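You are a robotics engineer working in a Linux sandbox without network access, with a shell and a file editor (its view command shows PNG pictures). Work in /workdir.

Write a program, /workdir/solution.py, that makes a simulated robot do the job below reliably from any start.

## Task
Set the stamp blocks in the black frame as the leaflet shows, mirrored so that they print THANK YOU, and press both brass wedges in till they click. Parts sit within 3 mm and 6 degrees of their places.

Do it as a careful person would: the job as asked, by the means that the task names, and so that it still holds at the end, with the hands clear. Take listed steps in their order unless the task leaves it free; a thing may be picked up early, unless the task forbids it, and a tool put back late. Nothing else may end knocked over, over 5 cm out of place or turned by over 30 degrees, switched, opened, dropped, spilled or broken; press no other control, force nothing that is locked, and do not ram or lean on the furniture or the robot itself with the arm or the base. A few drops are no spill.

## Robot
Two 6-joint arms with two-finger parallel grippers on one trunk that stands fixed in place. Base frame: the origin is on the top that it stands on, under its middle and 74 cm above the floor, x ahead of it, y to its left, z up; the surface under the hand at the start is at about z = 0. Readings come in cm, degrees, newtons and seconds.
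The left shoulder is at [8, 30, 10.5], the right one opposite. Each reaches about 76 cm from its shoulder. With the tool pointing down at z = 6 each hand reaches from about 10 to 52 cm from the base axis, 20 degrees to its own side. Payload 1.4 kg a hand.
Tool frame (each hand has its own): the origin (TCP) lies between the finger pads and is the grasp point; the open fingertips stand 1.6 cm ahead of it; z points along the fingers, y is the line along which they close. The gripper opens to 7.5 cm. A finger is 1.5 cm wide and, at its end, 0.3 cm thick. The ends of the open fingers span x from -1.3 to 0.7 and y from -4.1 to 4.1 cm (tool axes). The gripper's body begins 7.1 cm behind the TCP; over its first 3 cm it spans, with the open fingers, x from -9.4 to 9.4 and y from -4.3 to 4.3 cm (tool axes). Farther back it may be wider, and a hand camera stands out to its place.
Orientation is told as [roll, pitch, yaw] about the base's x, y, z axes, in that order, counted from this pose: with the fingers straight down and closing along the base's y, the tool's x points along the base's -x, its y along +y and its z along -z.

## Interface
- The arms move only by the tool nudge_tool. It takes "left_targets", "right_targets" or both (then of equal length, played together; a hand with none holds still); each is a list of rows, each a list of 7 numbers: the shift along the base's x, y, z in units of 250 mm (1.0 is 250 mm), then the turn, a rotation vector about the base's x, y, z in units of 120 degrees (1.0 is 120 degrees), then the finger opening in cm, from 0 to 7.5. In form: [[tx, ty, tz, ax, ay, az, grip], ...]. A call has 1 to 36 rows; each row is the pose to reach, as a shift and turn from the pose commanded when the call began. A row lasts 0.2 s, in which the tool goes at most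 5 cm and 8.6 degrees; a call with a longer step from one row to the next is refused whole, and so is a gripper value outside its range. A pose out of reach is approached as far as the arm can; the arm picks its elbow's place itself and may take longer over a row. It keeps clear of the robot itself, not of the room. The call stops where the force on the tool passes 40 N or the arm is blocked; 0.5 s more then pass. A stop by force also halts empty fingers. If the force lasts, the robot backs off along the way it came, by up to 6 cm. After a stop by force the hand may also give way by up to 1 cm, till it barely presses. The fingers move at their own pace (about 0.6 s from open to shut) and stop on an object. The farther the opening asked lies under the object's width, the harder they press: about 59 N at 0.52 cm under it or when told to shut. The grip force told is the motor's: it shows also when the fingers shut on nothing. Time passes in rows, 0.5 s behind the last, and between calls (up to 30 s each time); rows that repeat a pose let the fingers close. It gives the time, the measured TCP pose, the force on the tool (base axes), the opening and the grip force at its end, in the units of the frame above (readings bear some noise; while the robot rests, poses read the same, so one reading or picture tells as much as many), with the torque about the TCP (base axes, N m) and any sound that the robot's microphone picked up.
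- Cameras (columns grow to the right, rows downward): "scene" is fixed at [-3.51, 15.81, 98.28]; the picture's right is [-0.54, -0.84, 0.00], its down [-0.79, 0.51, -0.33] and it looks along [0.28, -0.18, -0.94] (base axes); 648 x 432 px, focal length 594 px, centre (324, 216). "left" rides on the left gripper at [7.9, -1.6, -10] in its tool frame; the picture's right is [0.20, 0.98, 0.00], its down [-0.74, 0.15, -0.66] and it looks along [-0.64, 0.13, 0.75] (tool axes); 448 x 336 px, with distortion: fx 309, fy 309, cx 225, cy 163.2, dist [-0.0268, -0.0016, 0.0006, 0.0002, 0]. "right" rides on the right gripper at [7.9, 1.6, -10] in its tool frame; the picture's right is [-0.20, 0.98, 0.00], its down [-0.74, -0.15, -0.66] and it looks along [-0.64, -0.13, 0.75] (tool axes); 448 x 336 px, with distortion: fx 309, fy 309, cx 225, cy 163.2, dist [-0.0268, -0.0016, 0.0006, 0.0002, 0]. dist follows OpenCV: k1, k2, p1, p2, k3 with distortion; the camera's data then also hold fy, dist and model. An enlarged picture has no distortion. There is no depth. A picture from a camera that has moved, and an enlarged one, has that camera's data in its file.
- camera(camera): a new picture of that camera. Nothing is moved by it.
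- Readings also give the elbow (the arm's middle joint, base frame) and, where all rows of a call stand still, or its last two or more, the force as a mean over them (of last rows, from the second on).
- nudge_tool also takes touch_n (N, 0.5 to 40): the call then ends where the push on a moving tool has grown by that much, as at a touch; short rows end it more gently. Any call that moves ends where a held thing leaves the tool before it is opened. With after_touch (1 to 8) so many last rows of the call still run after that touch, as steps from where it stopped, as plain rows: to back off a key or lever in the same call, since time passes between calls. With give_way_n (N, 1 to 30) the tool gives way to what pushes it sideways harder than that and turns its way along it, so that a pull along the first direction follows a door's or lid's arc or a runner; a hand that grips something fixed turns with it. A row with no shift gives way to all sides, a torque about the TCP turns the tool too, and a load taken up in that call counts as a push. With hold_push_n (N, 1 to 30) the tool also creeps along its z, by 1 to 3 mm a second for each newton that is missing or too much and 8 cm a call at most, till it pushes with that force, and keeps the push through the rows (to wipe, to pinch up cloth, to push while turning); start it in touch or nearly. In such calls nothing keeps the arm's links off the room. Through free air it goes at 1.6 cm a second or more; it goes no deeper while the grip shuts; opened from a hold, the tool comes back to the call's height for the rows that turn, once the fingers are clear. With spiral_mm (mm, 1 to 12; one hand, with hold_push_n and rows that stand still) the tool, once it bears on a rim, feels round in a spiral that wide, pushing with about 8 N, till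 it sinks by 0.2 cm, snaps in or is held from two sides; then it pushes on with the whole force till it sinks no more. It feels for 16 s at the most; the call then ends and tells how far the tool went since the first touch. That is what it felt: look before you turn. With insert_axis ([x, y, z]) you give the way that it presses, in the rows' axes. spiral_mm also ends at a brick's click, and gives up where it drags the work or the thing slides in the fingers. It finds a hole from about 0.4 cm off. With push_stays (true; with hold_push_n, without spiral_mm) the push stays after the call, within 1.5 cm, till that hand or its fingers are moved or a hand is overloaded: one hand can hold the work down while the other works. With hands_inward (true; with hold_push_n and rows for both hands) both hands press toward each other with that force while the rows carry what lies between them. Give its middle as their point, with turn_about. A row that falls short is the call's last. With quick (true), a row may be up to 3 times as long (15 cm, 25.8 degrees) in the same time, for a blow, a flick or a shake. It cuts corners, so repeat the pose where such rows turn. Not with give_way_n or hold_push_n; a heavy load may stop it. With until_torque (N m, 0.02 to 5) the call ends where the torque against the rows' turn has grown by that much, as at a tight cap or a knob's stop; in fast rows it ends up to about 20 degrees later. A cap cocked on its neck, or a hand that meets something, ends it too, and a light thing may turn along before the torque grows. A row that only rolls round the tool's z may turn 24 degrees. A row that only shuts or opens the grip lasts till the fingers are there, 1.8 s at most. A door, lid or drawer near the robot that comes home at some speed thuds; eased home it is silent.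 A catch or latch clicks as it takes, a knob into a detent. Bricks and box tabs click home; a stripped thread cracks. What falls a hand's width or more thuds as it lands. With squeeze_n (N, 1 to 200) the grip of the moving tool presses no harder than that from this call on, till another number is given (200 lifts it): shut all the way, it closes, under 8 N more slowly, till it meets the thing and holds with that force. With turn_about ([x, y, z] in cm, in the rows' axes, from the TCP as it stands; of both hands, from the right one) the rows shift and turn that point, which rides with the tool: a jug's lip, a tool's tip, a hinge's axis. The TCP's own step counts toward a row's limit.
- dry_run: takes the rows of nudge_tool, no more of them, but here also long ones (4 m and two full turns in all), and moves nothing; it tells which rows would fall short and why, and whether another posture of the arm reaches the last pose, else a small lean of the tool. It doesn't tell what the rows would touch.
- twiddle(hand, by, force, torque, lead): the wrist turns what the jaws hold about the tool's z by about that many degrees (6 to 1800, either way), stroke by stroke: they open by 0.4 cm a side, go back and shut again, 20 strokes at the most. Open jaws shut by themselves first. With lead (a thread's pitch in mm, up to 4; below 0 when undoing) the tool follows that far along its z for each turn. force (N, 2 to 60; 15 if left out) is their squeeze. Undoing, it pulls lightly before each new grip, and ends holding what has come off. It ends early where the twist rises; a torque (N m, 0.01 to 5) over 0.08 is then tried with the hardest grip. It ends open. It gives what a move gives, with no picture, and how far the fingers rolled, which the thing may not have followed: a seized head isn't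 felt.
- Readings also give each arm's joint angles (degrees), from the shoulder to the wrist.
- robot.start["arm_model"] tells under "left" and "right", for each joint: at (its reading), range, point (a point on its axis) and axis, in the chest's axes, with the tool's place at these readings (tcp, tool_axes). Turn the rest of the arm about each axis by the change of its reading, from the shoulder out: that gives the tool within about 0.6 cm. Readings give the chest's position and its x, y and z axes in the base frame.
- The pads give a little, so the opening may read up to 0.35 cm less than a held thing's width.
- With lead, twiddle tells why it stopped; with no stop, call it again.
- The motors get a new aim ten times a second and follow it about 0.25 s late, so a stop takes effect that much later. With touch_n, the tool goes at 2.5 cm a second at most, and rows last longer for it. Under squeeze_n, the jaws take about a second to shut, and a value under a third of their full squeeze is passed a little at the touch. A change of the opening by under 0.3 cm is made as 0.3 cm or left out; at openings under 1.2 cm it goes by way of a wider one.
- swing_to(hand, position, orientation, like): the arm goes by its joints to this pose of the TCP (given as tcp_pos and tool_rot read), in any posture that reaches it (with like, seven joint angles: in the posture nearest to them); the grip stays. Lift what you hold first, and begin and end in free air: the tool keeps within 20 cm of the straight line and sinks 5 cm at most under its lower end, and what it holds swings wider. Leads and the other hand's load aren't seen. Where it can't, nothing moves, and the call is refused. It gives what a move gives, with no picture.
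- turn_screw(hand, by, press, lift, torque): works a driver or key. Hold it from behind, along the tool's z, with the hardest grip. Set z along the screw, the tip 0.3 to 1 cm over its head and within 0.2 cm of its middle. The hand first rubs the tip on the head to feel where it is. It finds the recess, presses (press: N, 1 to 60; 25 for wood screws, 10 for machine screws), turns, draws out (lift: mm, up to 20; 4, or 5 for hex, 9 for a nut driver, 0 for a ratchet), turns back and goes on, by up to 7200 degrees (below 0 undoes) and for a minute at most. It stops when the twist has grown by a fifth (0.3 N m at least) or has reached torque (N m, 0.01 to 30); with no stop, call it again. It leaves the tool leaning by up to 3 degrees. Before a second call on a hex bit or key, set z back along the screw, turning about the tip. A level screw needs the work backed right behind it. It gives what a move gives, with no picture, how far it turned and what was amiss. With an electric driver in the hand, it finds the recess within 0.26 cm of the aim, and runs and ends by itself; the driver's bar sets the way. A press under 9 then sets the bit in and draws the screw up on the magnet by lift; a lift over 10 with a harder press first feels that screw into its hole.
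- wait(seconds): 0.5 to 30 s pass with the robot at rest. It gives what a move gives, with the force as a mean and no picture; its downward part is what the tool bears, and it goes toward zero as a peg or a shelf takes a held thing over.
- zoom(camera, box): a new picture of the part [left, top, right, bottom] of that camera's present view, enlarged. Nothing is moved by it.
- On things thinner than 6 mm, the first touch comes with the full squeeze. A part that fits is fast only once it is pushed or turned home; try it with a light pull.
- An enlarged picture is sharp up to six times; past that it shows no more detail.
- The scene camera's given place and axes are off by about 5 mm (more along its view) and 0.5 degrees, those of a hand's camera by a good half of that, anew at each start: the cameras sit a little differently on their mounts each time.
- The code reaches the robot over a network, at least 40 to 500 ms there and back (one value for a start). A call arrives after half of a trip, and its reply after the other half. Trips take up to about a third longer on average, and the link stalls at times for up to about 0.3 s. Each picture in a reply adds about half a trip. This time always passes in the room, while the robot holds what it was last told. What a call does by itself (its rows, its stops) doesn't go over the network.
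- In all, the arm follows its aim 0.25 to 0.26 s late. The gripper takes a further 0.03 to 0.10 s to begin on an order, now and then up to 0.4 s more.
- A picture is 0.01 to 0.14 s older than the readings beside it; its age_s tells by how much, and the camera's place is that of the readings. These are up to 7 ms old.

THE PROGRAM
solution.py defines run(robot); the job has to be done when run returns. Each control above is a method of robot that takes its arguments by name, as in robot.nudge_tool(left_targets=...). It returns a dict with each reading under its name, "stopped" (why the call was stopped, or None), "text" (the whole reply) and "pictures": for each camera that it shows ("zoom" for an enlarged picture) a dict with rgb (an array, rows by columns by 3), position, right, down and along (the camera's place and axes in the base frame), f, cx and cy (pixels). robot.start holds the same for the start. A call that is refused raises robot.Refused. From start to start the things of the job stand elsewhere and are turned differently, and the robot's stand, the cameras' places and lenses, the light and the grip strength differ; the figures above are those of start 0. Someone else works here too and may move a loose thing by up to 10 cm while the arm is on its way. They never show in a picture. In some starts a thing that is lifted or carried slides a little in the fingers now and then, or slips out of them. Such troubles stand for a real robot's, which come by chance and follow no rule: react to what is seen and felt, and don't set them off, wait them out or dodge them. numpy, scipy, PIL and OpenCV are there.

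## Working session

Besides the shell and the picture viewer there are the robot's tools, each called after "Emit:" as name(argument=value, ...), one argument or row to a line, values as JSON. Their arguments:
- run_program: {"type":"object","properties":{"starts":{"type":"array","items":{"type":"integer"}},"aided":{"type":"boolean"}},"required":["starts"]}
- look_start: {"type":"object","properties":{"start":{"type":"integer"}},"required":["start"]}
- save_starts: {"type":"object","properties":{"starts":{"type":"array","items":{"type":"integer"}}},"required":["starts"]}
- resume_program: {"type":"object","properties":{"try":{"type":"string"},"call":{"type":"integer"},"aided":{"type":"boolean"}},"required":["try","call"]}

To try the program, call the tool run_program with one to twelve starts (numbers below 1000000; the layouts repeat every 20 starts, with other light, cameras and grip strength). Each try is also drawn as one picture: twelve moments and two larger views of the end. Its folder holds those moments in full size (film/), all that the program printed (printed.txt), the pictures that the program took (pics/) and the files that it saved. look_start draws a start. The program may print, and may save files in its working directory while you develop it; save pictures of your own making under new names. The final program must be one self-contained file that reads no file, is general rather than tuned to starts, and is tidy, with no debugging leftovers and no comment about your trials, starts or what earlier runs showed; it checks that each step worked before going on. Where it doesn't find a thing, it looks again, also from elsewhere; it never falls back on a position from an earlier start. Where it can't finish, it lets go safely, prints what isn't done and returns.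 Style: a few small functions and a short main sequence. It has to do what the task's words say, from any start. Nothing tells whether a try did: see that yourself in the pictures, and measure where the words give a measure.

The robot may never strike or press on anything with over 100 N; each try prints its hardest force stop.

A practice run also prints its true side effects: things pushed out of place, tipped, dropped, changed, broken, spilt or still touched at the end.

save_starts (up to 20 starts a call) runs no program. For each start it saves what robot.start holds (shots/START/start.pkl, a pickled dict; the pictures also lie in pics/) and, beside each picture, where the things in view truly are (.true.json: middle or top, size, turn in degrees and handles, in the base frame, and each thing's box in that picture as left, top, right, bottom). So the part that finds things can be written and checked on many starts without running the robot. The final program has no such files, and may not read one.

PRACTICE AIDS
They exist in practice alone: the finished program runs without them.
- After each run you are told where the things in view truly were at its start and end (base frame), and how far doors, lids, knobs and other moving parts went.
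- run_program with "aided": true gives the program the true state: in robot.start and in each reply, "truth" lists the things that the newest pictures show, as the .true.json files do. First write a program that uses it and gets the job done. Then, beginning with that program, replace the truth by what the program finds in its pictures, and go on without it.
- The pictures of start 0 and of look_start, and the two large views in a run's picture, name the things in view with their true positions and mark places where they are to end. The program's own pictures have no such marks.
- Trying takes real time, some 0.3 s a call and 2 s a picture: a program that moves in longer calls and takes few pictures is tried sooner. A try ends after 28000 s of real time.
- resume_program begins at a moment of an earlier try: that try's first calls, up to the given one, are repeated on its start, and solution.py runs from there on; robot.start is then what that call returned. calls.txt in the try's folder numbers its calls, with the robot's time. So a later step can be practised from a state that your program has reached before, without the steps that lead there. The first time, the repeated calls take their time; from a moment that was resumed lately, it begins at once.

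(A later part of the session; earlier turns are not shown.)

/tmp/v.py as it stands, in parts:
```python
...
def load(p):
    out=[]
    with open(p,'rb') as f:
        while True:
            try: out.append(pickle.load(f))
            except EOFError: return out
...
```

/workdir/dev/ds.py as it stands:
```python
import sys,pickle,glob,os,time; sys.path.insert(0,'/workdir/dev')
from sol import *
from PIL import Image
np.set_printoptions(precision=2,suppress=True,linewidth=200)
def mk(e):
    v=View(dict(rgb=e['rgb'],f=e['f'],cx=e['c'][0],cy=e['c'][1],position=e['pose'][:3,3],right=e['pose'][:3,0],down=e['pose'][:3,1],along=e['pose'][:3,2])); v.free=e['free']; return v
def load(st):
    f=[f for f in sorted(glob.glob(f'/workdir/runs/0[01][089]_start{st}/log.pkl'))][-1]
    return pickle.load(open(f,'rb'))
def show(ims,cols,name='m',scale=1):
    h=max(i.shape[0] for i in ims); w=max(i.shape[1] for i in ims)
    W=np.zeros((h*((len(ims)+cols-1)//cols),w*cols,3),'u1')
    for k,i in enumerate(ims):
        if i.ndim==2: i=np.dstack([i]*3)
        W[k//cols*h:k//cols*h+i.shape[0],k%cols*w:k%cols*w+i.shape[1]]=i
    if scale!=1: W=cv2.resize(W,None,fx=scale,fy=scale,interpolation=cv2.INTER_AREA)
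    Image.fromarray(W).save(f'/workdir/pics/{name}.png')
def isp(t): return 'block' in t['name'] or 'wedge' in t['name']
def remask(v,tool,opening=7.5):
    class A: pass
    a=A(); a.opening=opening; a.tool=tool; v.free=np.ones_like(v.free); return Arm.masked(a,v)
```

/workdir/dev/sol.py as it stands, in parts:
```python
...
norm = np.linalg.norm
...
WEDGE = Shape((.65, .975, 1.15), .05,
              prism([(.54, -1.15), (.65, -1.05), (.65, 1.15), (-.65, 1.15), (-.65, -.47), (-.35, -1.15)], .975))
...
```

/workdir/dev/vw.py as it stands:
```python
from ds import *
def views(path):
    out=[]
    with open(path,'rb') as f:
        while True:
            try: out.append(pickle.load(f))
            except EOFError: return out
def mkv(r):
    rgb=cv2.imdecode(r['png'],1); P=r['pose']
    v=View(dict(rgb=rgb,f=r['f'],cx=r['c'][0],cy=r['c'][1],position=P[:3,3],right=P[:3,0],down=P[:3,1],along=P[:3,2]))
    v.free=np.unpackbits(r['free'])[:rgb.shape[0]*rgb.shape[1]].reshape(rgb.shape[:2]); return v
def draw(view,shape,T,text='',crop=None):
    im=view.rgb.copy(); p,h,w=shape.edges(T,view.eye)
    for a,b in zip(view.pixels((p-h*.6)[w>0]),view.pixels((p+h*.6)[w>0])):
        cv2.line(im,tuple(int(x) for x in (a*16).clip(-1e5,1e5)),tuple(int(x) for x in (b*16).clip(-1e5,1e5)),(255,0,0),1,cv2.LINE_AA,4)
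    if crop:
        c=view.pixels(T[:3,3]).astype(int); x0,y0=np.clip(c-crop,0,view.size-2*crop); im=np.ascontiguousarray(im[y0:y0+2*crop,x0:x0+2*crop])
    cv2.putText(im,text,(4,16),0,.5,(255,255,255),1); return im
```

View /workdir/pics/m.png

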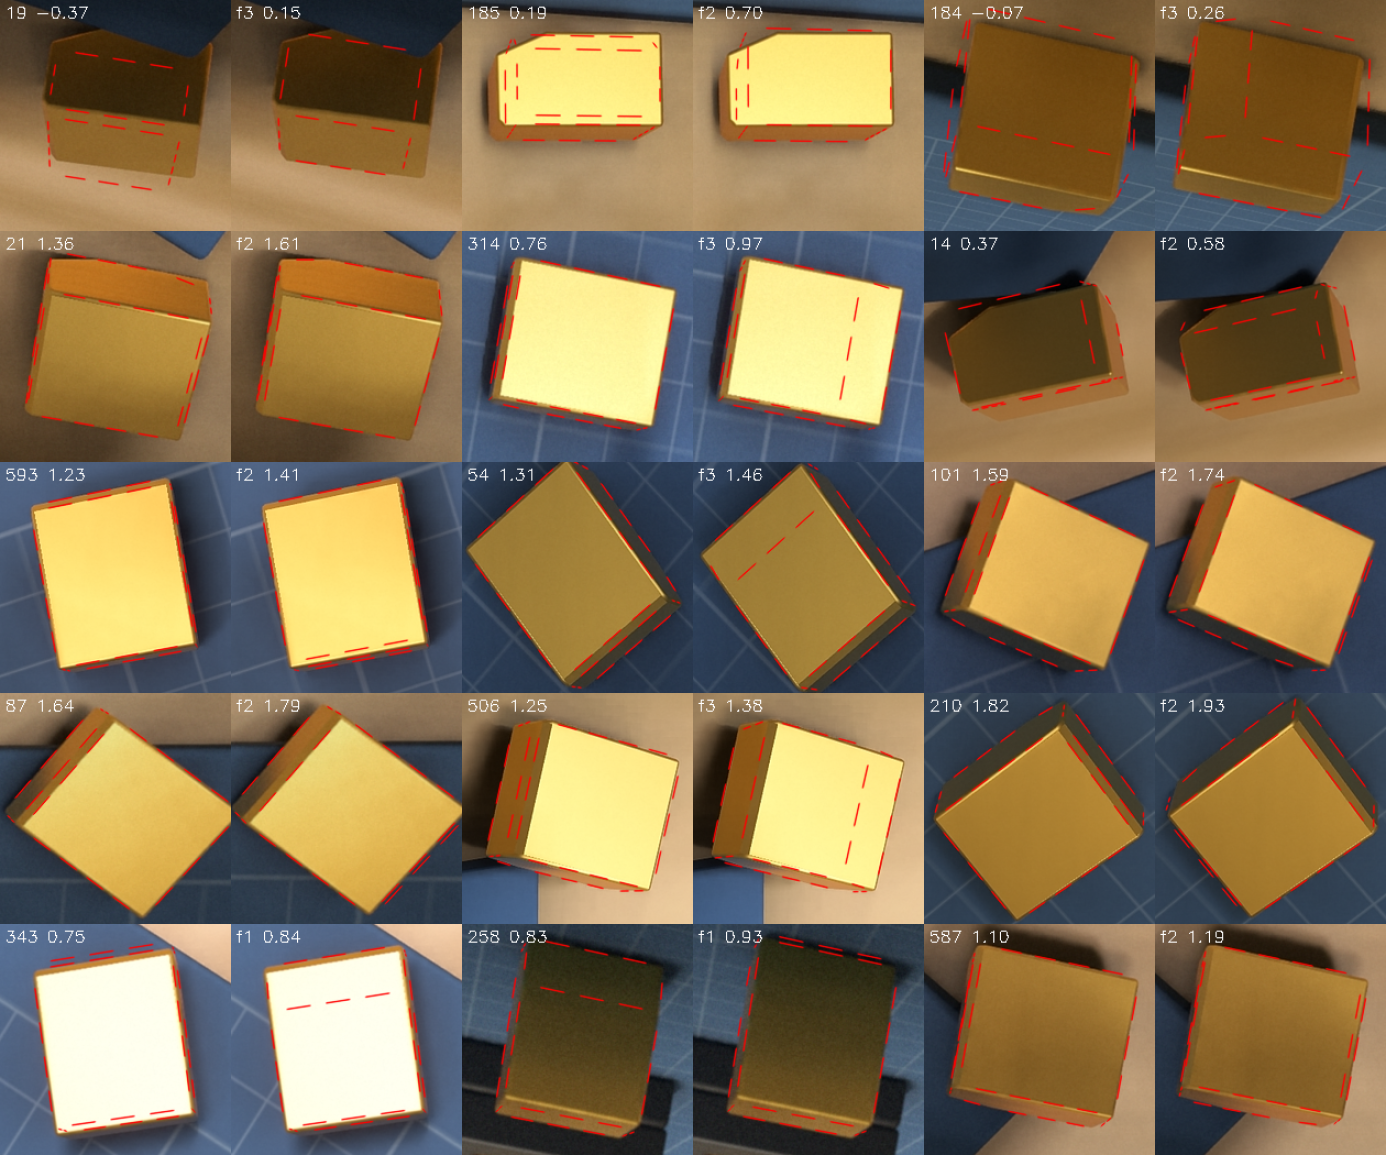

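```bash
cd /workdir && python3 - <<'EOF'
import re,glob,numpy as np
M=[]
for f in sorted(glob.glob('runs/02[2-5]*/dbg.txt')):
    for l in open(f):
        m=re.search(r'measure \w+ m (\S+) sh (\S+) (\w+)(\??) \[.*?\] up\[(.*?)\] ev\[(.*?)\] err \[(.*?)\] yaw (\S+)/(\S+) tilt (\S+)/(\S+)',l)
        if not m or m[3] in('wedge',): continue
        e=np.array(m[7].split(),float); ev=np.array(m[6].split(),float)
        if np.linalg.norm(e)>.6: continue
        dy=abs((float(m[8])-float(m[9])+180)%360-180); t0,t1=float(m[10]),float(m[11])
        wrong=(abs(t0-t1)>60) or (t1<20 and dy>90 and m[3]!='flower')
        mar=ev[0]-ev[(2 if m[3]=='flower' else 1):].max()
        M.append((wrong,mar))
        if wrong and mar>.2: print(f.split('/')[1],l.strip()[:170])
M=np.array(M); print(len(M),M[:,0].sum())
EOF
cd dev; cat > t_w8.py <<'EOF'
from vw import *
O=pickle.load(open('wedges2.pkl','rb')); A=pickle.load(open('w5.pkl','rb')); ims=[]
for i,a in enumerate(A):
    if not a['ok']:
        r=O[i]; v=mkv(r); print(i,r['run'],r['call'],r['merit'],a['m'],r['known'] is not None,r['t']['tilt'],r['t']['centre'])
        ims+=[draw(v,WEDGE,r['true'],'%d old'%i,120),draw(v,WEDGE,a['f'],'new',120)]
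show(ims,4,scale=1.1)
EOF
python3 t_w8.py
```

```text
022_start203 8    10   measure new m 1.54 sh 1.00 K [35.2  10.29  1.8 ] up[-0.  0.  1.] ev[2.3  0.49 0.   0.  ] err [ 0.    0.09 -0.  ] yaw 118/-63.0 tilt 0/0
022_start203 12    18   measure new m 2.53 sh 1.00 U [30.94 -6.22  1.8 ] up[0. 0. 1.] ev[ 2.17 -0.59  0.    0.  ] err [ 0.04 -0.02  0.  ] yaw 132/-47.0 tilt 0/0
022_start203 27    37   measure new m 2.84 sh 1.00 A [36.53 25.43  1.8 ] up[0. 0. 1.] ev[3.25 1.19 0.   0.  ] err [0.03 0.03 0.  ] yaw 91/-89.0 tilt 0/0
022_start203 41    65   measure known m 3.05 sh 1.00 H? [15.97 -4.51  1.8 ] up[ 0. -0.  1.] ev[4.81 4.54 0.   0.  ] err [-0.03 -0.01  0.  ] yaw -145/35.0 tilt 0/0
022_start203 55    95   measure known m 3.27 sh 1.00 N [32.99  0.55  1.8 ] up[0. 0. 1.] ev[4.34 3.15 0.   0.  ] err [-0.01  0.05 -0.  ] yaw -63/116.0 tilt 0/0
022_start203 349   711     measure known m 3.45 sh 1.00 O [21.78 -3.28  1.8 ] up[0. 0. 1.] ev[11.97 10.65  0.    0.  ] err [-0.02  0.02  0.  ] yaw -170/10.0 tilt 0/0
022_start22 6     8   measure new m 2.63 sh 1.00 T [24.32 18.43  1.8 ] up[-0.  0.  1.] ev[2.11 0.12 0.   0.  ] err [0.02 0.03 0.  ] yaw 158/-23.0 tilt 0/0
022_start22 12    14   measure new m 2.37 sh 1.00 Y [23.52 -7.47  1.8 ] up[ 0. -0.  1.] ev[2.07 1.39 0.   0.  ] err [0.02 0.13 0.  ] yaw -4/175.0 tilt 0/0
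022_start22 31    40   measure new m 2.43 sh 1.00 A [42.61 12.22  1.2 ] up[ 0. -0.  1.] ev[3.6  1.44 0.   0.  ] err [-0.09  0.02  0.  ] yaw 128/-52.0 tilt 0/0
022_start26 6     8   measure new m 3.07 sh 1.00 U [27.19  9.25  1.8 ] up[-0. -0.  1.] ev[3.5  0.88 0.   0.  ] err [0.04 0.03 0.  ] yaw 78/-102.0 tilt 0/0
022_start26 7     8   measure new m 2.65 sh 1.00 A [30.32 -1.18  1.8 ] up[ 0. -0.  1.] ev[2.4  1.13 0.   0.  ] err [ 0.05  0.05 -0.  ] yaw 156/-24.0 tilt 0/0
022_start26 18    19   measure new m 1.91 sh 1.00 K [ 37.3  -10.66   1.2 ] up[-0.  0.  1.] ev[3.14 0.12 0.   0.  ] err [ 0.09  0.1  -0.  ] yaw 74/-106.0 tilt 0/0
022_start26 44    58   measure new m 2.20 sh 1.00 T [16.12 24.37  1.8 ] up[-0. -0.  1.] ev[2.17 0.29 0.   0.  ] err [0.   0.05 0.  ] yaw 51/-129.0 tilt 0/0
022_start26 92   160     measure new m 2.08 sh 1.00 K [39.87 -5.6   1.2 ] up[-0.  0.  1.] ev[2.14 0.91 0.   0.  ] err [0.07 0.11 0.  ] yaw 73/-107.0 tilt 0/0
022_start30 8     8   measure new m 3.32 sh 1.00 U [34.6   0.11  1.8 ] up[0. 0. 1.] ev[3.95 0.91 0.   0.  ] err [0.04 0.03 0.  ] yaw -0/179.0 tilt 0/0
022_start30 25    26   measure new m 2.41 sh 1.00 K [40.67  9.9   1.2 ] up[-0. -0.  1.] ev[3.51 0.19 0.   0.  ] err [-0.07 -0.03 -0.  ] yaw 136/-45.0 tilt 0/0
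022_start30 43    59   measure known m 3.86 sh 1.00 H [23.14 10.21  1.8 ] up[0. 0. 1.] ev[5.66 4.2  0.   0.  ] err [-0.01  0.03  0.  ] yaw 162/-19.0 tilt 0/0
022_start30 78   126     measure known m 1.85 sh 1.00 K [40.77  9.97  1.2 ] up[-0. -0.  1.] ev[5.86 0.52 0.   0.  ] err [0.02 0.05 0.  ] yaw 135/-45.0 tilt 0/0
022_start30 221   384     measure known m 2.57 sh 1.00 T [22.17 13.31  1.8 ] up[-0.  0.  1.] ev[ 5.38 -3.59  0.    0.  ] err [0.   0.02 0.  ] yaw 121/-59.0 tilt 0/0
022_start31 13    17   measure new m 2.85 sh 1.00 K [ 31.4  -27.62   1.8 ] up[-0.  0.  1.] ev[3.28 0.37 0.   0.  ] err [ 0.05 -0.07 -0.  ] yaw 65/-116.0 tilt 0/0
022_start33 14    15   measure new m 1.94 sh 1.00 Y [ 32.19 -22.12   1.8 ] up[ 0. -0.  1.] ev[ 2.21 -0.18  0.    0.  ] err [ 0.03 -0.03  0.  ] yaw 171/-9.0 tilt 0/0
022_start33 20    26   measure new m 1.87 sh 1.00 U [47.67 13.19  1.2 ] up[-0.  0.  1.] ev[2.51 0.69 0.   0.  ] err [ 0.09  0.01 -0.  ] yaw 63/-116.0 tilt 0/0
022_start35 9    10   measure new m 3.01 sh 1.00 N [35.21  6.29  1.8 ] up[-0.  0.  1.] ev[4.14 2.24 0.   0.  ] err [ 0.06 -0.01  0.  ] yaw 37/-143.0 tilt 0/0
022_start35 10    10   measure new m 3.40 sh 1.00 U [40.52  6.59  1.8 ] up[-0.  0.  1.] ev[3.77 0.73 0.   0.  ] err [ 0.07 -0.01 -0.  ] yaw 6/-175.0 tilt 0/0
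022_start35 16    18   measure new m 2.80 sh 1.00 T [ 21.87 -19.73   1.8 ] up[-0.  0.  1.] ev[3.37 0.33 0.   0.  ] err [ 0.02 -0.03 -0.  ] yaw 2/-178.0 tilt 0/0
022_start35 26    41   measure new m 2.83 sh 1.00 A [ 45.62 -25.16   1.2 ] up[-0.  0.  1.] ev[3.68 1.34 0.   0.  ] err [-0.13 -0.16  0.  ] yaw 7/-173.0 tilt 0/0
022_start35 27    41   measure new m 2.61 sh 1.00 heart [ 26.53 -22.01   1.8 ] up[0. 0. 1.] ev[2.42 1.42 0.   0.  ] err [-0.12 -0.11  0.  ] yaw 161/-20.0 tilt 0/0
022_start35 186   351     measure new m 2.05 sh 0.75 T [ 21.87 -19.64   1.8 ] up[ 0. -0.  1.] ev[5.5 1.  0.  0. ] err [ 0.02  0.06 -0.  ] yaw 1/-178.0 tilt 0/0
022_start35 317   618     measure new m 1.20 sh 0.83 U [40.66  6.59  1.8 ] up[ 0. -0.  1.] ev[4.33 1.1  0.   0.  ] err [ 0.21 -0.01  0.  ] yaw 24/-158.0 tilt 0/0
022_start36 7     8   measure new m 3.19 sh 1.00 O [31.07 23.11  1.8 ] up[-0. -0.  1.] ev[3.3  2.09 0.   0.  ] err [0.   0.05 0.  ] yaw 107/-74.0 tilt 0/0
022_start36 16    17   measure new m 2.38 sh 1.00 heart [ 32.38 -12.91   1.8 ] up[ 0. -0.  1.] ev[2.4  1.77 0.   0.  ] err [ 0.03 -0.06  0.  ] yaw 73/-107.0 tilt 0/0
022_start36 216   381     measure new m 2.82 sh 1.00 O? [36.59 28.53  1.8 ] up[ 0. -0.  1.] ev[2.67 2.15 0.   0.  ] err [-0.02  0.01  0.  ] yaw 101/-79.0 tilt 0/0
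022_start37 6     8   measure new m 2.79 sh 1.00 H? [22.17 17.81  1.8 ] up[-0. -0.  1.] ev[2.78 2.29 0.   0.  ] err [0.02 0.06 0.  ] yaw 67/-113.0 tilt 0/0
022_start37 8     8   measure new m 2.80 sh 1.00 T [30.77 20.33  1.81] up[ 0. -0.  1.] ev[2.67 0.46 0.   0.  ] err [0.02 0.08 0.01] yaw 28/-152.0 tilt 0/0
022_start37 9     8   measure new m 2.54 sh 1.00 U [38.87 17.13  1.8 ] up[0. 0. 1.] ev[2.36 1.22 0.   0.  ] err [0.02 0.08 0.  ] yaw 2/-177.0 tilt 0/0
022_start37 18    18   measure new m 2.51 sh 1.00 K [39.03 -7.1   1.8 ] up[-0. -0.  1.] ev[2.13 0.48 0.   0.  ] err [-0.02  0.05  0.  ] yaw 7/-173.0 tilt 0/0
022_start37 25    32   measure new m 2.46 sh 1.00 Y [ 23.22 -19.11   1.8 ] up[-0. -0.  1.] ev[2.04 1.34 0.   0.  ] err [-0.03  0.04  0.  ] yaw 150/-29.0 tilt 0/0
022_start37 27    32   measure new m 2.67 sh 1.00 O [ 22.62 -11.81   1.8 ] up[ 0. -0.  1.] ev[2.6  1.93 0.   0.  ] err [-0.03  0.04  0.  ] yaw 97/-83.0 tilt 0/0
022_start37 32    43   measure new m 2.09 sh 1.00 N? [35.05 10.49  1.8 ] up[ 0. -0.  1.] ev[2.46 2.2  0.   0.  ] err [-0.    0.04  0.  ] yaw 60/-120.0 tilt 0/0
022_start37 186   332     measure new m 1.19 sh 0.74 T [30.77 20.27  1.81] up[-0. -0.  1.] ev[3.37 0.92 0.   0.  ] err [0.02 0.02 0.01] yaw 27/-152.0 tilt 0/0
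022_start37 187   332     measure new m 1.20 sh 0.95 T [30.62 20.22  1.79] up[ 0. -0.  1.] ev[3.96 1.24 0.   0.  ] err [-0.13 -0.03 -0.01] yaw 27/-152.0 tilt 0/0
022_start38 25    32   measure new m 2.31 sh 1.00 U [35.6  -2.79  1.2 ] up[-0. -0.  1.] ev[3.92 0.58 0.   0.  ] err [-0.01 -0.07 -0.  ] yaw 39/-142.0 tilt 0/0
022_start38 178   312     measure known m 3.42 sh 1.00 O [22.05 18.3   1.8 ] up[ 0. -0.  1.] ev[3.94 2.39 0.   0.  ] err [ 0.02  0.04 -0.  ] yaw -82/97.0 tilt 0/0
022_start38 273   504     measure new m 1.51 sh 0.89 U [35.54 -2.86  1.2 ] up[0. 0. 1.] ev[5.96 1.81 0.   0.  ] err [-0.08 -0.14 -0.  ] yaw 35/-142.0 tilt 0/0
022_start39 7     9   measure new m 2.84 sh 1.00 H? [27.01 16.45  1.8 ] up[0. 0. 1.] ev[2.35 2.05 0.   0.  ] err [0.01 0.05 0.  ] yaw 164/-16.0 tilt 0/0
022_start39 9     9   measure new m 3.26 sh 1.00 K [34.62 13.86  1.8 ] up[-0. -0.  1.] ev[3.68 0.32 0.   0.  ] err [0.02 0.06 0.  ] yaw 101/-79.0 tilt 0/0
022_start39 10     9   measure new m 3.24 sh 1.00 U [36.92 17.58  1.8 ] up[-0.  0.  1.] ev[3.57 0.73 0.   0.  ] err [0.02 0.08 0.  ] yaw 105/-75.0 tilt 0/0
022_start39 30    41   measure new m 2.68 sh 1.00 heart [ 22.29 -14.36   1.8 ] up[0. 0. 1.] ev[2.34 1.51 0.   0.  ] err [-0.01  0.04  0.  ] yaw 148/-32.0 tilt 0/0
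022_start39 45    74   measure new m 3.14 sh 1.00 A [36.72  9.54  1.8 ] up[ 0. -0.  1.] ev[3.14 1.22 0.   0.  ] err [0.02 0.04 0.  ] yaw 15/-165.0 tilt 0/0
022_start39 88   175     measure new m 3.10 sh 1.00 K [31.6  18.04  1.8 ] up[-0. -0.  1.] ev[2.85 0.3  0.   0.  ] err [-0.    0.04  0.  ] yaw 65/-115.0 tilt 0/0
022_start39 352   792     measure known m 3.26 sh 1.00 U [37.1  17.25  1.8 ] up[ 0. -0.  1.] ev[5.98 1.86 0.   0.  ] err [-0.    0.05  0.  ] yaw 108/-72.0 tilt 0/0
022_start46 12    19   measure new m 2.75 sh 1.00 A [30.35 -1.83  1.8 ] up[-0.  0.  1.] ev[2.15 0.97 0.   0.  ] err [ 0.04 -0.04  0.  ] yaw 155/-24.0 tilt 0/0
022_start46 13    19   measure new m 1.31 sh 0.68 K [ 37.58 -11.13   1.2 ] up[-0.  0.  1.] ev[1.8  0.91 0.   0.  ] err [ 0.08 -0.01  0.  ] yaw 75/-106.0 tilt 0/0
022_start46 17    25   measure new m 2.41 sh 1.00 O [16.78 -9.33  1.8 ] up[ 0. -0.  1.] ev[1.92 0.3  0.   0.  ] err [-0.   -0.03  0.  ] yaw 129/-51.0 tilt 0/0
022_start46 26    42   measure new m 2.52 sh 1.00 U [26.96  8.59  1.8 ] up[-0. -0.  1.] ev[2.22 0.75 0.   0.  ] err [0.04 0.   0.  ] yaw 78/-102.0 tilt 0/0
022_start46 31    50   measure new m 2.40 sh 1.00 T [15.47 23.44  1.8 ] up[-0. -0.  1.] ev[ 2.18 -1.    0.    0.  ] err [-0.02  0.05 -0.  ] yaw 51/-129.0 tilt 0/0
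022_start46 36    60   measure known m 3.22 sh 1.00 H [20.14 19.18  1.8 ] up[-0. -0.  1.] ev[7.   5.42 0.   0.  ] err [0.01 0.05 0.  ] yaw -58/122.0 tilt 0/0
022_start46 64   127   measure known m 2.93 sh 1.00 N [32.08 11.24  1.8 ] up[-0.  0.  1.] ev[2.89 2.16 0.   0.  ] err [-0.02  0.    0.  ] yaw -41/139.0 tilt 0/0
022_start46 106   218     measure known m 3.56 sh 1.00 N [21.1  11.85  1.8 ] up[0. 0. 1.] ev[10.62  6.5   0.    0.  ] err [0.   0.01 0.  ] yaw 30/-150.0 tilt 0/0
022_start46 162   331     measure known m 3.49 sh 1.00 H [21.19 11.89  1.8 ] up[0. 0. 1.] ev[14.18  9.64  0.    0.  ] err [0.1  0.05 0.  ] yaw 29/-151.0 tilt 0/0
024_start20 6     8   measure new m 2.39 sh 0.67 T [20.64 17.74  1.8 ] up[ 0. -0.  1.] ev[2.63 0.01 0.   0.  ] err [0.01 0.04 0.  ] yaw 11/-170.0 tilt 0/0
024_start20 7     8   measure new m 2.75 sh 1.00 N [33.11  2.23  1.8 ] up[0. 0. 1.] ev[2.9  2.03 0.   0.  ] err [ 0.04  0.03 -0.  ] yaw 94/-87.0 tilt 0/0
024_start20 16    19   measure new m 2.66 sh 1.00 O [ 33.23 -24.06   1.8 ] up[-0.  0.  1.] ev[3.53 2.23 0.   0.  ] err [ 0.04  0.03 -0.  ] yaw 75/-107.0 tilt 0/0
024_start20 17    19   measure new m 2.53 sh 0.80 K [35.72 -5.71  1.8 ] up[0. 0. 1.] ev[2.93 0.01 0.   0.  ] err [-0.02  0.06 -0.  ] yaw 125/-54.0 tilt 0/0
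024_start20 155   289     measure new m 2.64 sh 1.00 T [28.72 15.28  1.8 ] up[-0.  0.  1.] ev[2.19 0.58 0.   0.  ] err [ 0.07  0.01 -0.  ] yaw 17/-164.0 tilt 0/0
024_start21 30    33   measure known m 3.55 sh 1.00 H [27.52 20.82  1.8 ] up[ 0. -0.  1.] ev[4.73 3.94 0.   0.  ] err [ 0.03  0.02 -0.  ] yaw 128/-53.0 tilt 0/0
024_start21 34    40   measure known m 3.65 sh 1.00 N [ 40.55 -19.56   1.81] up[ 0. -0.  1.] ev[4.68 3.74 0.   0.  ] err [ 0.02 -0.05  0.01] yaw -46/135.0 tilt 0/0
024_start21 35    40   measure known m 2.26 sh 0.66 O [ 40.92 -24.18   1.8 ] up[-0.  0.  1.] ev[3.04 2.27 0.   0.  ] err [ 0.02 -0.07  0.  ] yaw -50/131.0 tilt 0/0
024_start24 7    11   measure new m 2.35 sh 1.00 heart [33.21  5.13  1.8 ] up[0. 0. 1.] ev[2.4  1.48 0.   0.  ] err [ 0.06 -0.02  0.  ] yaw 27/-153.0 tilt 0/0
024_start24 15    18   measure new m 3.13 sh 1.00 O [ 26.68 -20.25   1.8 ] up[0. 0. 1.] ev[3.32 2.1  0.   0.  ] err [ 0.03 -0.   -0.  ] yaw 38/-141.0 tilt 0/0
024_start24 18    27   measure new m 2.47 sh 1.00 T [23.65 -2.3   1.8 ] up[-0.  0.  1.] ev[ 1.86 -0.12  0.    0.  ] err [ 0.   -0.05  0.  ] yaw 86/-93.0 tilt 0/0
024_start24 22    32   measure new m 1.88 sh 1.00 U [48.17  4.2   1.2 ] up[0. 0. 1.] ev[2.28 1.09 0.   0.  ] err [ 0.02 -0.05  0.  ] yaw 127/-53.0 tilt 0/0
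024_start24 250   563     measure new m 2.46 sh 0.73 U [48.14  4.24  1.2 ] up[-0.  0.  1.] ev[6.03 1.88 0.   0.  ] err [-0.01 -0.01  0.  ] yaw 128/-53.0 tilt 0/0
024_start24 295   661     measure known m 3.18 sh 1.00 H [29.76 10.14  1.8 ] up[-0. -0.  1.] ev[8.78 7.35 0.   0.  ] err [ 0.01 -0.01  0.  ] yaw 90/-91.0 tilt 0/0
024_start25 14    15   measure new m 2.95 sh 1.00 H? [18.86 -9.33  1.8 ] up[-0.  0.  1.] ev[2.82 2.32 0.   0.  ] err [0.04 0.04 0.  ] yaw 81/-99.0 tilt 0/0
024_start25 211   406     measure known m 2.08 sh 1.00 T [32.31 13.4   1.8 ] up[ 0. -0.  1.] ev[ 4.34  0.   -0.63 -0.98] err [ 0.18 -0.05 -0.  ] yaw 29/-150.0 tilt 0/0
024_start27 9     8   measure new m 2.97 sh 1.00 T [34.5  23.14  1.8 ] up[0. 0. 1.] ev[3.56 0.43 0.   0.  ] err [0.   0.09 0.  ] yaw 55/-125.0 tilt 0/0
024_start27 10     8   measure new m 3.14 sh 1.00 U [41.76 15.66  1.8 ] up[0. 0. 1.] ev[3.53 0.77 0.   0.  ] err [ 0.03  0.07 -0.  ] yaw 98/-81.0 tilt 0/0
024_start27 19    19   measure new m 3.02 sh 0.90 N [ 42.79 -14.     1.8 ] up[0. 0. 1.] ev[3.98 2.19 0.   0.  ] err [ 0.02  0.03 -0.  ] yaw 44/-136.0 tilt 0/0
024_start27 46    64   measure new m 2.20 sh 1.00 K [ 48.25 -17.35   1.2 ] up[ 0. -0.  1.] ev[2.19 0.41 0.   0.  ] err [0.01 0.03 0.  ] yaw -2/177.0 tilt 0/0
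024_start27 147   248     measure known m 3.17 sh 1.00 H [37.08 12.29  1.8 ] up[ 0. -0.  1.] ev[9.53 5.66 0.   0.  ] err [0.07 0.06 0.  ] yaw 31/-149.0 tilt 0/0
024_start28 7     7   measure new m 2.88 sh 1.00 heart [26.46  8.54  1.8 ] up[ 0. -0.  1.] ev[2.43 1.76 0.   0.  ] err [0.02 0.03 0.  ] yaw 119/-61.0 tilt 0/0
024_start28 9     7   measure new m 2.69 sh 1.00 H? [28.5  13.64  1.8 ] up[-0. -0.  1.] ev[2.31 1.87 0.   0.  ] err [0.02 0.06 0.  ] yaw 163/-17.0 tilt 0/0
024_start28 23    17   measure new m 2.83 sh 1.00 K [33.28 -9.51  1.8 ] up[-0.  0.  1.] ev[2.75 0.32 0.   0.  ] err [ 0.    0.04 -0.  ] yaw 18/-162.0 tilt 0/0
024_start28 28    24   measure new m 2.52 sh 1.00 T [22.46 13.79  1.8 ] up[-0. -0.  1.] ev[ 1.92 -0.02  0.    0.  ] err [-0.03  0.05  0.  ] yaw 93/-87.0 tilt 0/0
024_start29 13    12   measure new m 2.29 sh 1.00 Y [ 26.54 -10.29   1.8 ] up[-0. -0.  1.] ev[1.97 1.13 0.   0.  ] err [-0.01  0.06  0.  ] yaw 150/-30.0 tilt 0/0
024_start29 14    12   measure new m 2.65 sh 1.00 heart [ 32.96 -17.01   1.8 ] up[ 0. -0.  1.] ev[2.13 1.34 0.   0.  ] err [0.01 0.04 0.  ] yaw 27/-153.0 tilt 0/0
024_start29 17    12   measure new m 2.80 sh 1.00 N [38.95  0.51  1.8 ] up[-0.  0.  1.] ev[2.16 1.38 0.   0.  ] err [-0.    0.06  0.  ] yaw 2/-179.0 tilt 0/0
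024_start29 19    12   measure new m 2.11 sh 0.67 U [42.03  4.51  1.8 ] up[0. 0. 1.] ev[2.49 1.03 0.   0.  ] err [-0.02  0.06  0.  ] yaw 123/-57.0 tilt 0/0
024_start32 8     8   measure new m 2.72 sh 1.00 T [29.56 20.62  1.8 ] up[ 0. -0.  1.] ev[2.37 0.23 0.   0.  ] err [0.01 0.07 0.  ] yaw 14/-166.0 tilt 0/0
024_start32 30    43   measure new m 1.70 sh 0.94 U [39.54 -0.15  1.8 ] up[0. 0. 1.] ev[2.24 0.85 0.   0.  ] err [-0.01 -0.    0.  ] yaw 34/-146.0 tilt 0/0
024_start32 37    53   measure new m 2.62 sh 1.00 K [ 41.26 -19.71   1.8 ] up[0. 0. 1.] ev[2.31 0.41 0.   0.  ] err [0.01 0.04 0.  ] yaw 139/-41.0 tilt 0/0
024_start32 70   134     measure new m 1.98 sh 0.93 K [ 41.22 -19.7    1.8 ] up[ 0. -0.  1.] ev[4.62 0.98 0.   0.  ] err [-0.03  0.05 -0.  ] yaw 139/-41.0 tilt 0/0
024_start32 230   455     measure new m 1.63 sh 0.94 T [29.54 20.61  1.8 ] up[-0. -0.  1.] ev[ 2.79 -0.96  0.    0.  ] err [-0.01  0.06  0.  ] yaw 11/-166.0 tilt 0/0
024_start42 6     7   measure new m 2.75 sh 1.00 T [24.83 17.95  1.8 ] up[-0. -0.  1.] ev[2.17 0.18 0.   0.  ] err [0.03 0.05 0.  ] yaw 157/-23.0 tilt 0/0
024_start42 12    12   measure new m 2.73 sh 1.00 Y [24.02 -8.04  1.8 ] up[0. 0. 1.] ev[2.28 1.44 0.   0.  ] err [0.02 0.06 0.  ] yaw -4/175.0 tilt 0/0
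024_start42 29    31   measure new m 2.77 sh 1.00 A [43.19 11.73  1.2 ] up[0. 0. 1.] ev[3.87 1.48 0.   0.  ] err [-0.01  0.03 -0.  ] yaw 128/-52.0 tilt 0/0
024_start42 388   749     measure known m 3.15 sh 1.00 O? [36.5   3.08  1.8 ] up[0. 0. 1.] ev[2.12 1.84 0.   0.  ] err [-0.    0.08  0.  ] yaw 30/-150.0 tilt 0/0
024_start42 459   895     measure known m 3.25 sh 1.00 heart [36.47  3.02  1.8 ] up[-0.  0.  1.] ev[2.32 1.4  0.   0.  ] err [-0.03  0.02  0.  ] yaw 30/-150.0 tilt 0/0
024_start62 7    10   measure new m 2.91 sh 1.00 T [23.33 17.41  1.8 ] up[-0.  0.  1.] ev[ 2.21 -0.48  0.    0.  ] err [0.03 0.01 0.  ] yaw 158/-23.0 tilt 0/0
024_start62 10    10   measure new m 2.27 sh 1.00 A [41.7  11.26  1.2 ] up[ 0. -0.  1.] ev[2.39 1.73 0.   0.  ] err [-0.    0.06 -0.  ] yaw 128/-52.0 tilt 0/0
024_start62 19    24   measure new m 3.10 sh 1.00 Y [22.52 -8.63  1.8 ] up[-0.  0.  1.] ev[3.27 1.33 0.   0.  ] err [ 0.02 -0.03 -0.  ] yaw -5/175.0 tilt 0/0
024_start66 12    17   measure new m 2.43 sh 1.00 A [30.84 -3.15  1.8 ] up[-0.  0.  1.] ev[2.14 0.97 0.   0.  ] err [ 0.04 -0.05  0.  ] yaw 156/-24.0 tilt 0/0
024_start66 14    17   measure new m 1.21 sh 0.78 K [ 38.   -12.55   1.2 ] up[-0.  0.  1.] ev[1.94 0.65 0.   0.  ] err [ 0.09 -0.05  0.  ] yaw 75/-106.0 tilt 0/0
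024_start66 18    22   measure new m 2.32 sh 1.00 U [27.51  7.26  1.8 ] up[-0.  0.  1.] ev[2.26 0.92 0.   0.  ] err [ 0.01 -0.04  0.  ] yaw 78/-102.0 tilt 0/0
024_start66 19    22   measure new m 2.16 sh 1.00 T [16.18 22.21  1.8 ] up[-0. -0.  1.] ev[ 2.07 -1.45  0.    0.  ] err [-0.02  0.01  0.  ] yaw 50/-129.0 tilt 0/0
024_start66 39    50   measure new m 2.23 sh 1.00 O [ 17.19 -10.49   1.8 ] up[0. 0. 1.] ev[2.21 0.59 0.   0.  ] err [-0.01  0.01  0.  ] yaw 129/-51.0 tilt 0/0
024_start66 47    66   measure known m 3.66 sh 1.00 N [32.76  9.88  1.8 ] up[ 0. -0.  1.] ev[4.99 3.85 0.   0.  ] err [ 0.06 -0.02  0.  ] yaw -41/139.0 tilt 0/0
024_start66 122   216     measure known m 3.13 sh 1.00 N [21.82 10.79  1.8 ] up[ 0. -0.  1.] ev[12.14  8.    0.    0.  ] err [0.02 0.09 0.  ] yaw 29/-150.0 tilt 0/0
024_start66 181   325     measure known m 3.19 sh 1.00 H [21.95 10.74  1.8 ] up[ 0. -0.  1.] ev[15.11 11.13  0.    0.  ] err [0.05 0.04 0.  ] yaw 29/-150.0 tilt 0/0
024_start86 11    14   measure new m 2.66 sh 1.00 A [31.61 -3.59  1.8 ] up[-0.  0.  1.] ev[2.14 1.01 0.   0.  ] err [ 0.05 -0.06  0.  ] yaw 155/-24.0 tilt 0/0
024_start86 12    14   measure new m 1.59 sh 0.90 K [ 38.85 -12.94   1.2 ] up[-0.  0.  1.] ev[2.38 0.17 0.   0.  ] err [ 0.11 -0.07  0.  ] yaw 75/-106.0 tilt 0/0
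024_start86 16    18   measure new m 2.45 sh 1.00 U [28.18  6.8   1.8 ] up[-0.  0.  1.] ev[2.26 0.92 0.   0.  ] err [ 0.01 -0.04  0.  ] yaw 78/-102.0 tilt 0/0
024_start86 17    18   measure new m 2.32 sh 1.00 T [16.72 21.64  1.8 ] up[-0. -0.  1.] ev[ 2.09 -1.43  0.    0.  ] err [-0.02  0.    0.  ] yaw 50/-129.0 tilt 0/0
024_start86 57    91   measure known m 3.31 sh 1.00 N [33.33  9.49  1.8 ] up[ 0. -0.  1.] ev[4.09 2.54 0.   0.  ] err [-0.02  0.   -0.  ] yaw -41/139.0 tilt 0/0
024_start86 67   113   measure known m 3.58 sh 1.00 O? [ 18.06 -11.03   1.8 ] up[ 0. -0.  1.] ev[6.94 6.67 0.   0.  ] err [0.03 0.02 0.  ] yaw 130/-51.0 tilt 0/0
024_start86 156   271     measure known m 3.15 sh 1.00 H [21.4  17.42  1.8 ] up[0. 0. 1.] ev[6.86 5.29 0.   0.  ] err [0.01 0.04 0.  ] yaw -58/122.0 tilt 0/0
025_start106 14    15   measure new m 2.68 sh 1.00 A [30.09 -3.15  1.8 ] up[-0.  0.  1.] ev[2.17 0.94 0.   0.  ] err [ 0.04 -0.05  0.  ] yaw 155/-24.0 tilt 0/0
025_start106 16    15   measure new m 1.41 sh 0.74 K [ 37.24 -12.52   1.2 ] up[-0.  0.  1.] ev[2.03 0.84 0.   0.  ] err [ 0.09 -0.02  0.  ] yaw 75/-106.0 tilt 0/0
025_start106 19    21   measure new m 2.42 sh 1.00 O [ 16.44 -10.53   1.8 ] up[ 0. -0.  1.] ev[1.95 0.35 0.   0.  ] err [-0.01 -0.03  0.  ] yaw 129/-51.0 tilt 0/0
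025_start106 28    32   measure new m 2.47 sh 1.00 U [26.79  7.3   1.8 ] up[-0. -0.  1.] ev[2.21 0.74 0.   0.  ] err [ 0.04 -0.    0.  ] yaw 78/-102.0 tilt 0/0
025_start106 34    40   measure new m 2.23 sh 1.00 T [15.42 22.25  1.8 ] up[-0. -0.  1.] ev[ 2.14 -1.06  0.    0.  ] err [-0.03  0.05  0.  ] yaw 51/-129.0 tilt 0/0
025_start106 56    65   measure new m 2.86 sh 1.00 A [30.05 -3.06  1.8 ] up[0. 0. 1.] ev[3.27 1.2  0.   0.  ] err [-0.    0.04  0.  ] yaw 156/-24.0 tilt 0/0
025_start106 103   146     measure known m 2.67 sh 0.72 N [31.99  9.97  1.8 ] up[-0. -0.  1.] ev[3.05 1.42 0.   0.  ] err [0.04 0.07 0.  ] yaw -40/139.0 tilt 0/0
025_start106 121   183     measure known m 3.37 sh 1.00 N [21.   10.69  1.8 ] up[ 0. -0.  1.] ev[10.45  5.74  0.    0.  ] err [0.05 0.09 0.  ] yaw 30/-150.0 tilt 0/0
025_start106 177   278     measure known m 3.32 sh 1.00 H [20.98 10.59  1.8 ] up[ 0. -0.  1.] ev[13.97  9.49  0.    0.  ] err [0.03 0.09 0.  ] yaw 30/-150.0 tilt 0/0
025_start23 13    18   measure new m 2.22 sh 1.00 U [32.65 -6.49  1.8 ] up[-0.  0.  1.] ev[2.19 0.84 0.   0.  ] err [-0.   -0.04  0.  ] yaw 133/-47.0 tilt 0/0
025_start23 32    35   measure new m 2.67 sh 1.00 K [36.98  9.91  1.8 ] up[-0.  0.  1.] ev[2.34 0.29 0.   0.  ] err [ 0.03 -0.04  0.  ] yaw 117/-63.0 tilt 0/0
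025_start23 38    46   measure new m 3.00 sh 1.00 A [38.29 25.17  1.8 ] up[0. 0. 1.] ev[3.43 1.27 0.   0.  ] err [ 0.04  0.02 -0.  ] yaw 92/-89.0 tilt 0/0
025_start23 57    77   measure known m 3.39 sh 1.00 O [23.59 -3.48  1.8 ] up[ 0. -0.  1.] ev[5.08 4.51 0.   0.  ] err [0.04 0.07 0.  ] yaw -169/10.0 tilt 0/0
025_start23 128   224     measure known m 2.62 sh 1.00 N [36.08 11.34  1.8 ] up[ 0. -0.  1.] ev[12.32  8.01  0.    0.  ] err [ 0.03 -0.01  0.  ] yaw 90/-90.0 tilt 0/0
025_start34 9     8   measure new m 2.80 sh 1.00 H [24.57 15.76  1.8 ] up[ 0. -0.  1.] ev[3.87 2.18 0.   0.  ] err [0.02 0.06 0.  ] yaw 85/-95.0 tilt 0/0
025_start34 16    19   measure new m 2.97 sh 1.00 U [ 39.07 -13.96   1.8 ] up[-0.  0.  1.] ev[3.89 0.63 0.   0.  ] err [ 0.02  0.04 -0.  ] yaw 64/-116.0 tilt 0/0
025_start34 31    35   measure new m 3.26 sh 1.00 T [ 20.76 -19.36   1.8 ] up[0. 0. 1.] ev[3.19 0.27 0.   0.  ] err [ 0.01  0.04 -0.  ] yaw 67/-113.0 tilt 0/0
025_start34 32    35   measure new m 2.73 sh 0.91 O [ 30.55 -29.35   1.8 ] up[0. 0. 1.] ev[3.39 2.23 0.   0.  ] err [ 0.    0.05 -0.  ] yaw 93/-88.0 tilt 0/0
025_start34 33    35   measure new m 2.79 sh 1.00 heart [ 27.04 -18.16   1.8 ] up[0. 0. 1.] ev[2.31 1.61 0.   0.  ] err [-0.01  0.04 -0.  ] yaw 100/-79.0 tilt 0/0
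025_start45 33    43   measure new m 2.11 sh 1.00 H [18.74 -9.49  1.8 ] up[-0. -0.  1.] ev[1.94 0.66 0.   0.  ] err [-0.04 -0.01  0.  ] yaw 81/-99.0 tilt 0/0
025_start45 226   446     measure known m 3.30 sh 0.80 O [28.35  9.74  1.8 ] up[0. 0. 1.] ev[5.05 3.82 0.   0.  ] err [ 0.01 -0.01  0.  ] yaw -51/130.0 tilt 0/0
025_start50 8    10   measure new m 1.59 sh 1.00 K [42.51 10.76  1.2 ] up[0. 0. 1.] ev[2.26 0.81 0.   0.  ] err [ 0.02  0.08 -0.  ] yaw 138/-45.0 tilt 0/0
025_start50 11    18   measure new m 2.39 sh 0.93 U [36.33  0.79  1.8 ] up[ 0. -0.  1.] ev[2.65 0.71 0.   0.  ] err [ 0.03 -0.05  0.  ] yaw -2/179.0 tilt 0/0
025_start50 178   378     measure known m 3.46 sh 1.00 H [24.88 10.94  1.8 ] up[-0. -0.  1.] ev[7.61 6.15 0.   0.  ] err [-0.01  0.01  0.  ] yaw 161/-19.0 tilt 0/0
025_start50 217   465     measure known m 2.45 sh 0.96 T [23.97 13.88  1.8 ] up[-0.  0.  1.] ev[ 4.94 -1.09  0.    0.  ] err [ 0.05 -0.06  0.  ] yaw 120/-60.0 tilt 0/0
025_start51 38    61   measure new m 2.23 sh 1.00 K [ 30.1  -27.32   1.8 ] up[0. 0. 1.] ev[2.37 0.46 0.   0.  ] err [-0.   -0.02 -0.  ] yaw 65/-116.0 tilt 0/0
025_start53 33    40   measure new m 1.94 sh 1.00 U [46.71 13.62  1.2 ] up[-0.  0.  1.] ev[2.89 0.74 0.   0.  ] err [ 0.01  0.07 -0.  ] yaw 64/-116.0 tilt 0/0
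025_start53 40    48   measure new m 2.79 sh 1.00 Y [ 31.62 -21.82   1.8 ] up[ 0. -0.  1.] ev[2.12 0.64 0.   0.  ] err [0.02 0.03 0.  ] yaw 171/-9.0 tilt 0/0
025_start55 19    29   measure new m 2.36 sh 1.00 T [ 21.33 -19.65   1.8 ] up[ 0. -0.  1.] ev[2.08 0.17 0.   0.  ] err [-0.02  0.05  0.  ] yaw 2/-178.0 tilt 0/0
025_start55 25    35   measure new m 2.59 sh 1.00 U [39.95  6.65  1.8 ] up[0. 0. 1.] ev[2.25 0.81 0.   0.  ] err [-0.    0.05  0.  ] yaw 5/-175.0 tilt 0/0
025_start55 35    60   measure new m 2.80 sh 1.00 heart [ 26.18 -21.86   1.8 ] up[ 0. -0.  1.] ev[2.37 1.36 0.   0.  ] err [ 0.03  0.04 -0.  ] yaw 161/-20.0 tilt 0/0
025_start55 46    85   measure new m 1.77 sh 1.00 A [ 45.28 -25.04   1.2 ] up[-0.  0.  1.] ev[2.26 1.11 0.   0.  ] err [ 0.03 -0.04 -0.  ] yaw 7/-173.0 tilt 0/0
025_start55 107   224     measure known m 4.15 sh 1.00 N [34.68  6.27  1.8 ] up[0. 0. 1.] ev[6.05 4.15 0.   0.  ] err [ 0.03 -0.03 -0.  ] yaw 37/-143.0 tilt 0/0
025_start56 7     7   measure new m 3.14 sh 1.00 O [30.46 22.59  1.8 ] up[-0. -0.  1.] ev[3.32 2.13 0.   0.  ] err [0.01 0.04 0.  ] yaw 107/-74.0 tilt 0/0
025_start56 17    16   measure new m 2.49 sh 1.00 heart [ 32.09 -13.39   1.8 ] up[ 0. -0.  1.] ev[2.48 1.75 0.   0.  ] err [ 0.04 -0.04  0.  ] yaw 73/-107.0 tilt 0/0
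025_start56 109   211     measure known m 4.20 sh 1.00 N [43.1 -3.2  1.8] up[0. 0. 1.] ev[7.89 6.4  0.   0.  ] err [ 0.05  0.05 -0.  ] yaw 148/-32.0 tilt 0/0
025_start57 6     7   measure new m 2.99 sh 1.00 H [22.41 17.31  1.8 ] up[ 0. -0.  1.] ev[3.02 2.31 0.   0.  ] err [0.01 0.06 0.  ] yaw 67/-113.0 tilt 0/0
025_start57 8     7   measure new m 3.06 sh 1.00 T [31.03 19.84  1.8 ] up[ 0. -0.  1.] ev[2.93 0.38 0.   0.  ] err [0.03 0.09 0.  ] yaw 28/-152.0 tilt 0/0
025_start57 9     7   measure new m 2.61 sh 1.00 U [39.14 16.64  1.8 ] up[-0.  0.  1.] ev[2.53 1.18 0.   0.  ] err [0.04 0.09 0.  ] yaw 3/-177.0 tilt 0/0
025_start57 19    16   measure new m 2.60 sh 1.00 K [39.29 -7.6   1.8 ] up[-0. -0.  1.] ev[2.16 0.51 0.   0.  ] err [-0.01  0.05  0.  ] yaw 7/-173.0 tilt 0/0
025_start57 24    29   measure new m 2.46 sh 0.93 Y [ 23.47 -19.6    1.8 ] up[-0. -0.  1.] ev[2.07 1.41 0.   0.  ] err [-0.03  0.05  0.  ] yaw 150/-29.0 tilt 0/0
025_start57 26    29   measure new m 2.75 sh 1.00 O [ 22.86 -12.29   1.8 ] up[ 0. -0.  1.] ev[2.72 1.79 0.   0.  ] err [-0.04  0.06  0.  ] yaw 97/-83.0 tilt 0/0
025_start57 31    39   measure new m 2.56 sh 1.00 N [35.34  9.97  1.8 ] up[ 0. -0.  1.] ev[3.53 2.22 0.   0.  ] err [0.04 0.02 0.  ] yaw 60/-120.0 tilt 0/0
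025_start57 166   288     measure new m 1.97 sh 0.74 T [31.01 19.78  1.8 ] up[0. 0. 1.] ev[4.95 1.12 0.   0.  ] err [0.01 0.03 0.  ] yaw 28/-152.0 tilt 0/0
025_start58 14    15   measure new m 2.21 sh 1.00 U [37.1  -3.05  1.2 ] up[-0. -0.  1.] ev[3.46 0.65 0.   0.  ] err [ 0.02 -0.08  0.  ] yaw 38/-142.0 tilt 0/0
025_start58 272   506     measure known m 1.34 sh 1.00 U [37.28 -2.94  1.2 ] up[-0.  0.  1.] ev[4.1  0.66 0.   0.  ] err [ 0.2   0.03 -0.  ] yaw 37/-142.0 tilt 0/0
025_start59 7     8   measure new m 2.75 sh 1.00 H [26.45 15.69  1.8 ] up[-0.  0.  1.] ev[2.26 1.05 0.   0.  ] err [0.05 0.02 0.  ] yaw 164/-16.0 tilt 0/0
025_start59 9     8   measure new m 2.88 sh 1.00 U [36.39 16.71  1.8 ] up[-0. -0.  1.] ev[2.97 0.74 0.   0.  ] err [0.08 0.04 0.  ] yaw 106/-75.0 tilt 0/0
025_start59 10     8   measure new m 2.44 sh 1.00 K [34.05 13.01  1.8 ] up[0. 0. 1.] ev[2.67 0.31 0.   0.  ] err [0.07 0.01 0.  ] yaw 103/-79.0 tilt 0/0
025_start59 22    23   measure new m 1.78 sh 0.72 A [36.04  8.7   1.8 ] up[-0. -0.  1.] ev[1.65 0.82 0.   0.  ] err [0.01 0.02 0.  ] yaw 15/-165.0 tilt 0/0
025_start59 56    80   measure new m 1.52 sh 0.72 None? [ 21.41 -15.1    1.8 ] up[0. 0. 1.] ev[0.73 0.48 0.   0.  ] err [-0.02 -0.01  0.  ] yaw 148/-32.0 tilt 0/0
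025_start59 331   621     measure known m 3.55 sh 1.00 O [18.79 -9.91  1.8 ] up[-0. -0.  1.] ev[4.37 2.86 0.   0.  ] err [0.01 0.06 0.  ] yaw -12/168.0 tilt 0/0
1318 194.0
13 017_start1 64 1.5171883214553334 1.6239743635512025 False 69 [45.4, 22.5, 1.0]
14 017_start1 262 0.964745395090075 1.134784545830681 False 70 [45.4, 22.5, 1.0]
19 017_start1 283 1.5552268775262088 1.0719016453293075 False 90 [46.1, 22.6, 0.7]
184 019_start14 417 1.7499242626617142 1.112794913465618 True 90 [19.7, 19.3, 1.0]
185 019_start14 421 2.00071512388534 2.01301270106429 True 90 [19.7, 19.3, 1.0]
262 019_start2 40 1.646304875622635 1.3384943327742014 False 90 [14.6, 28.4, 0.9]
```

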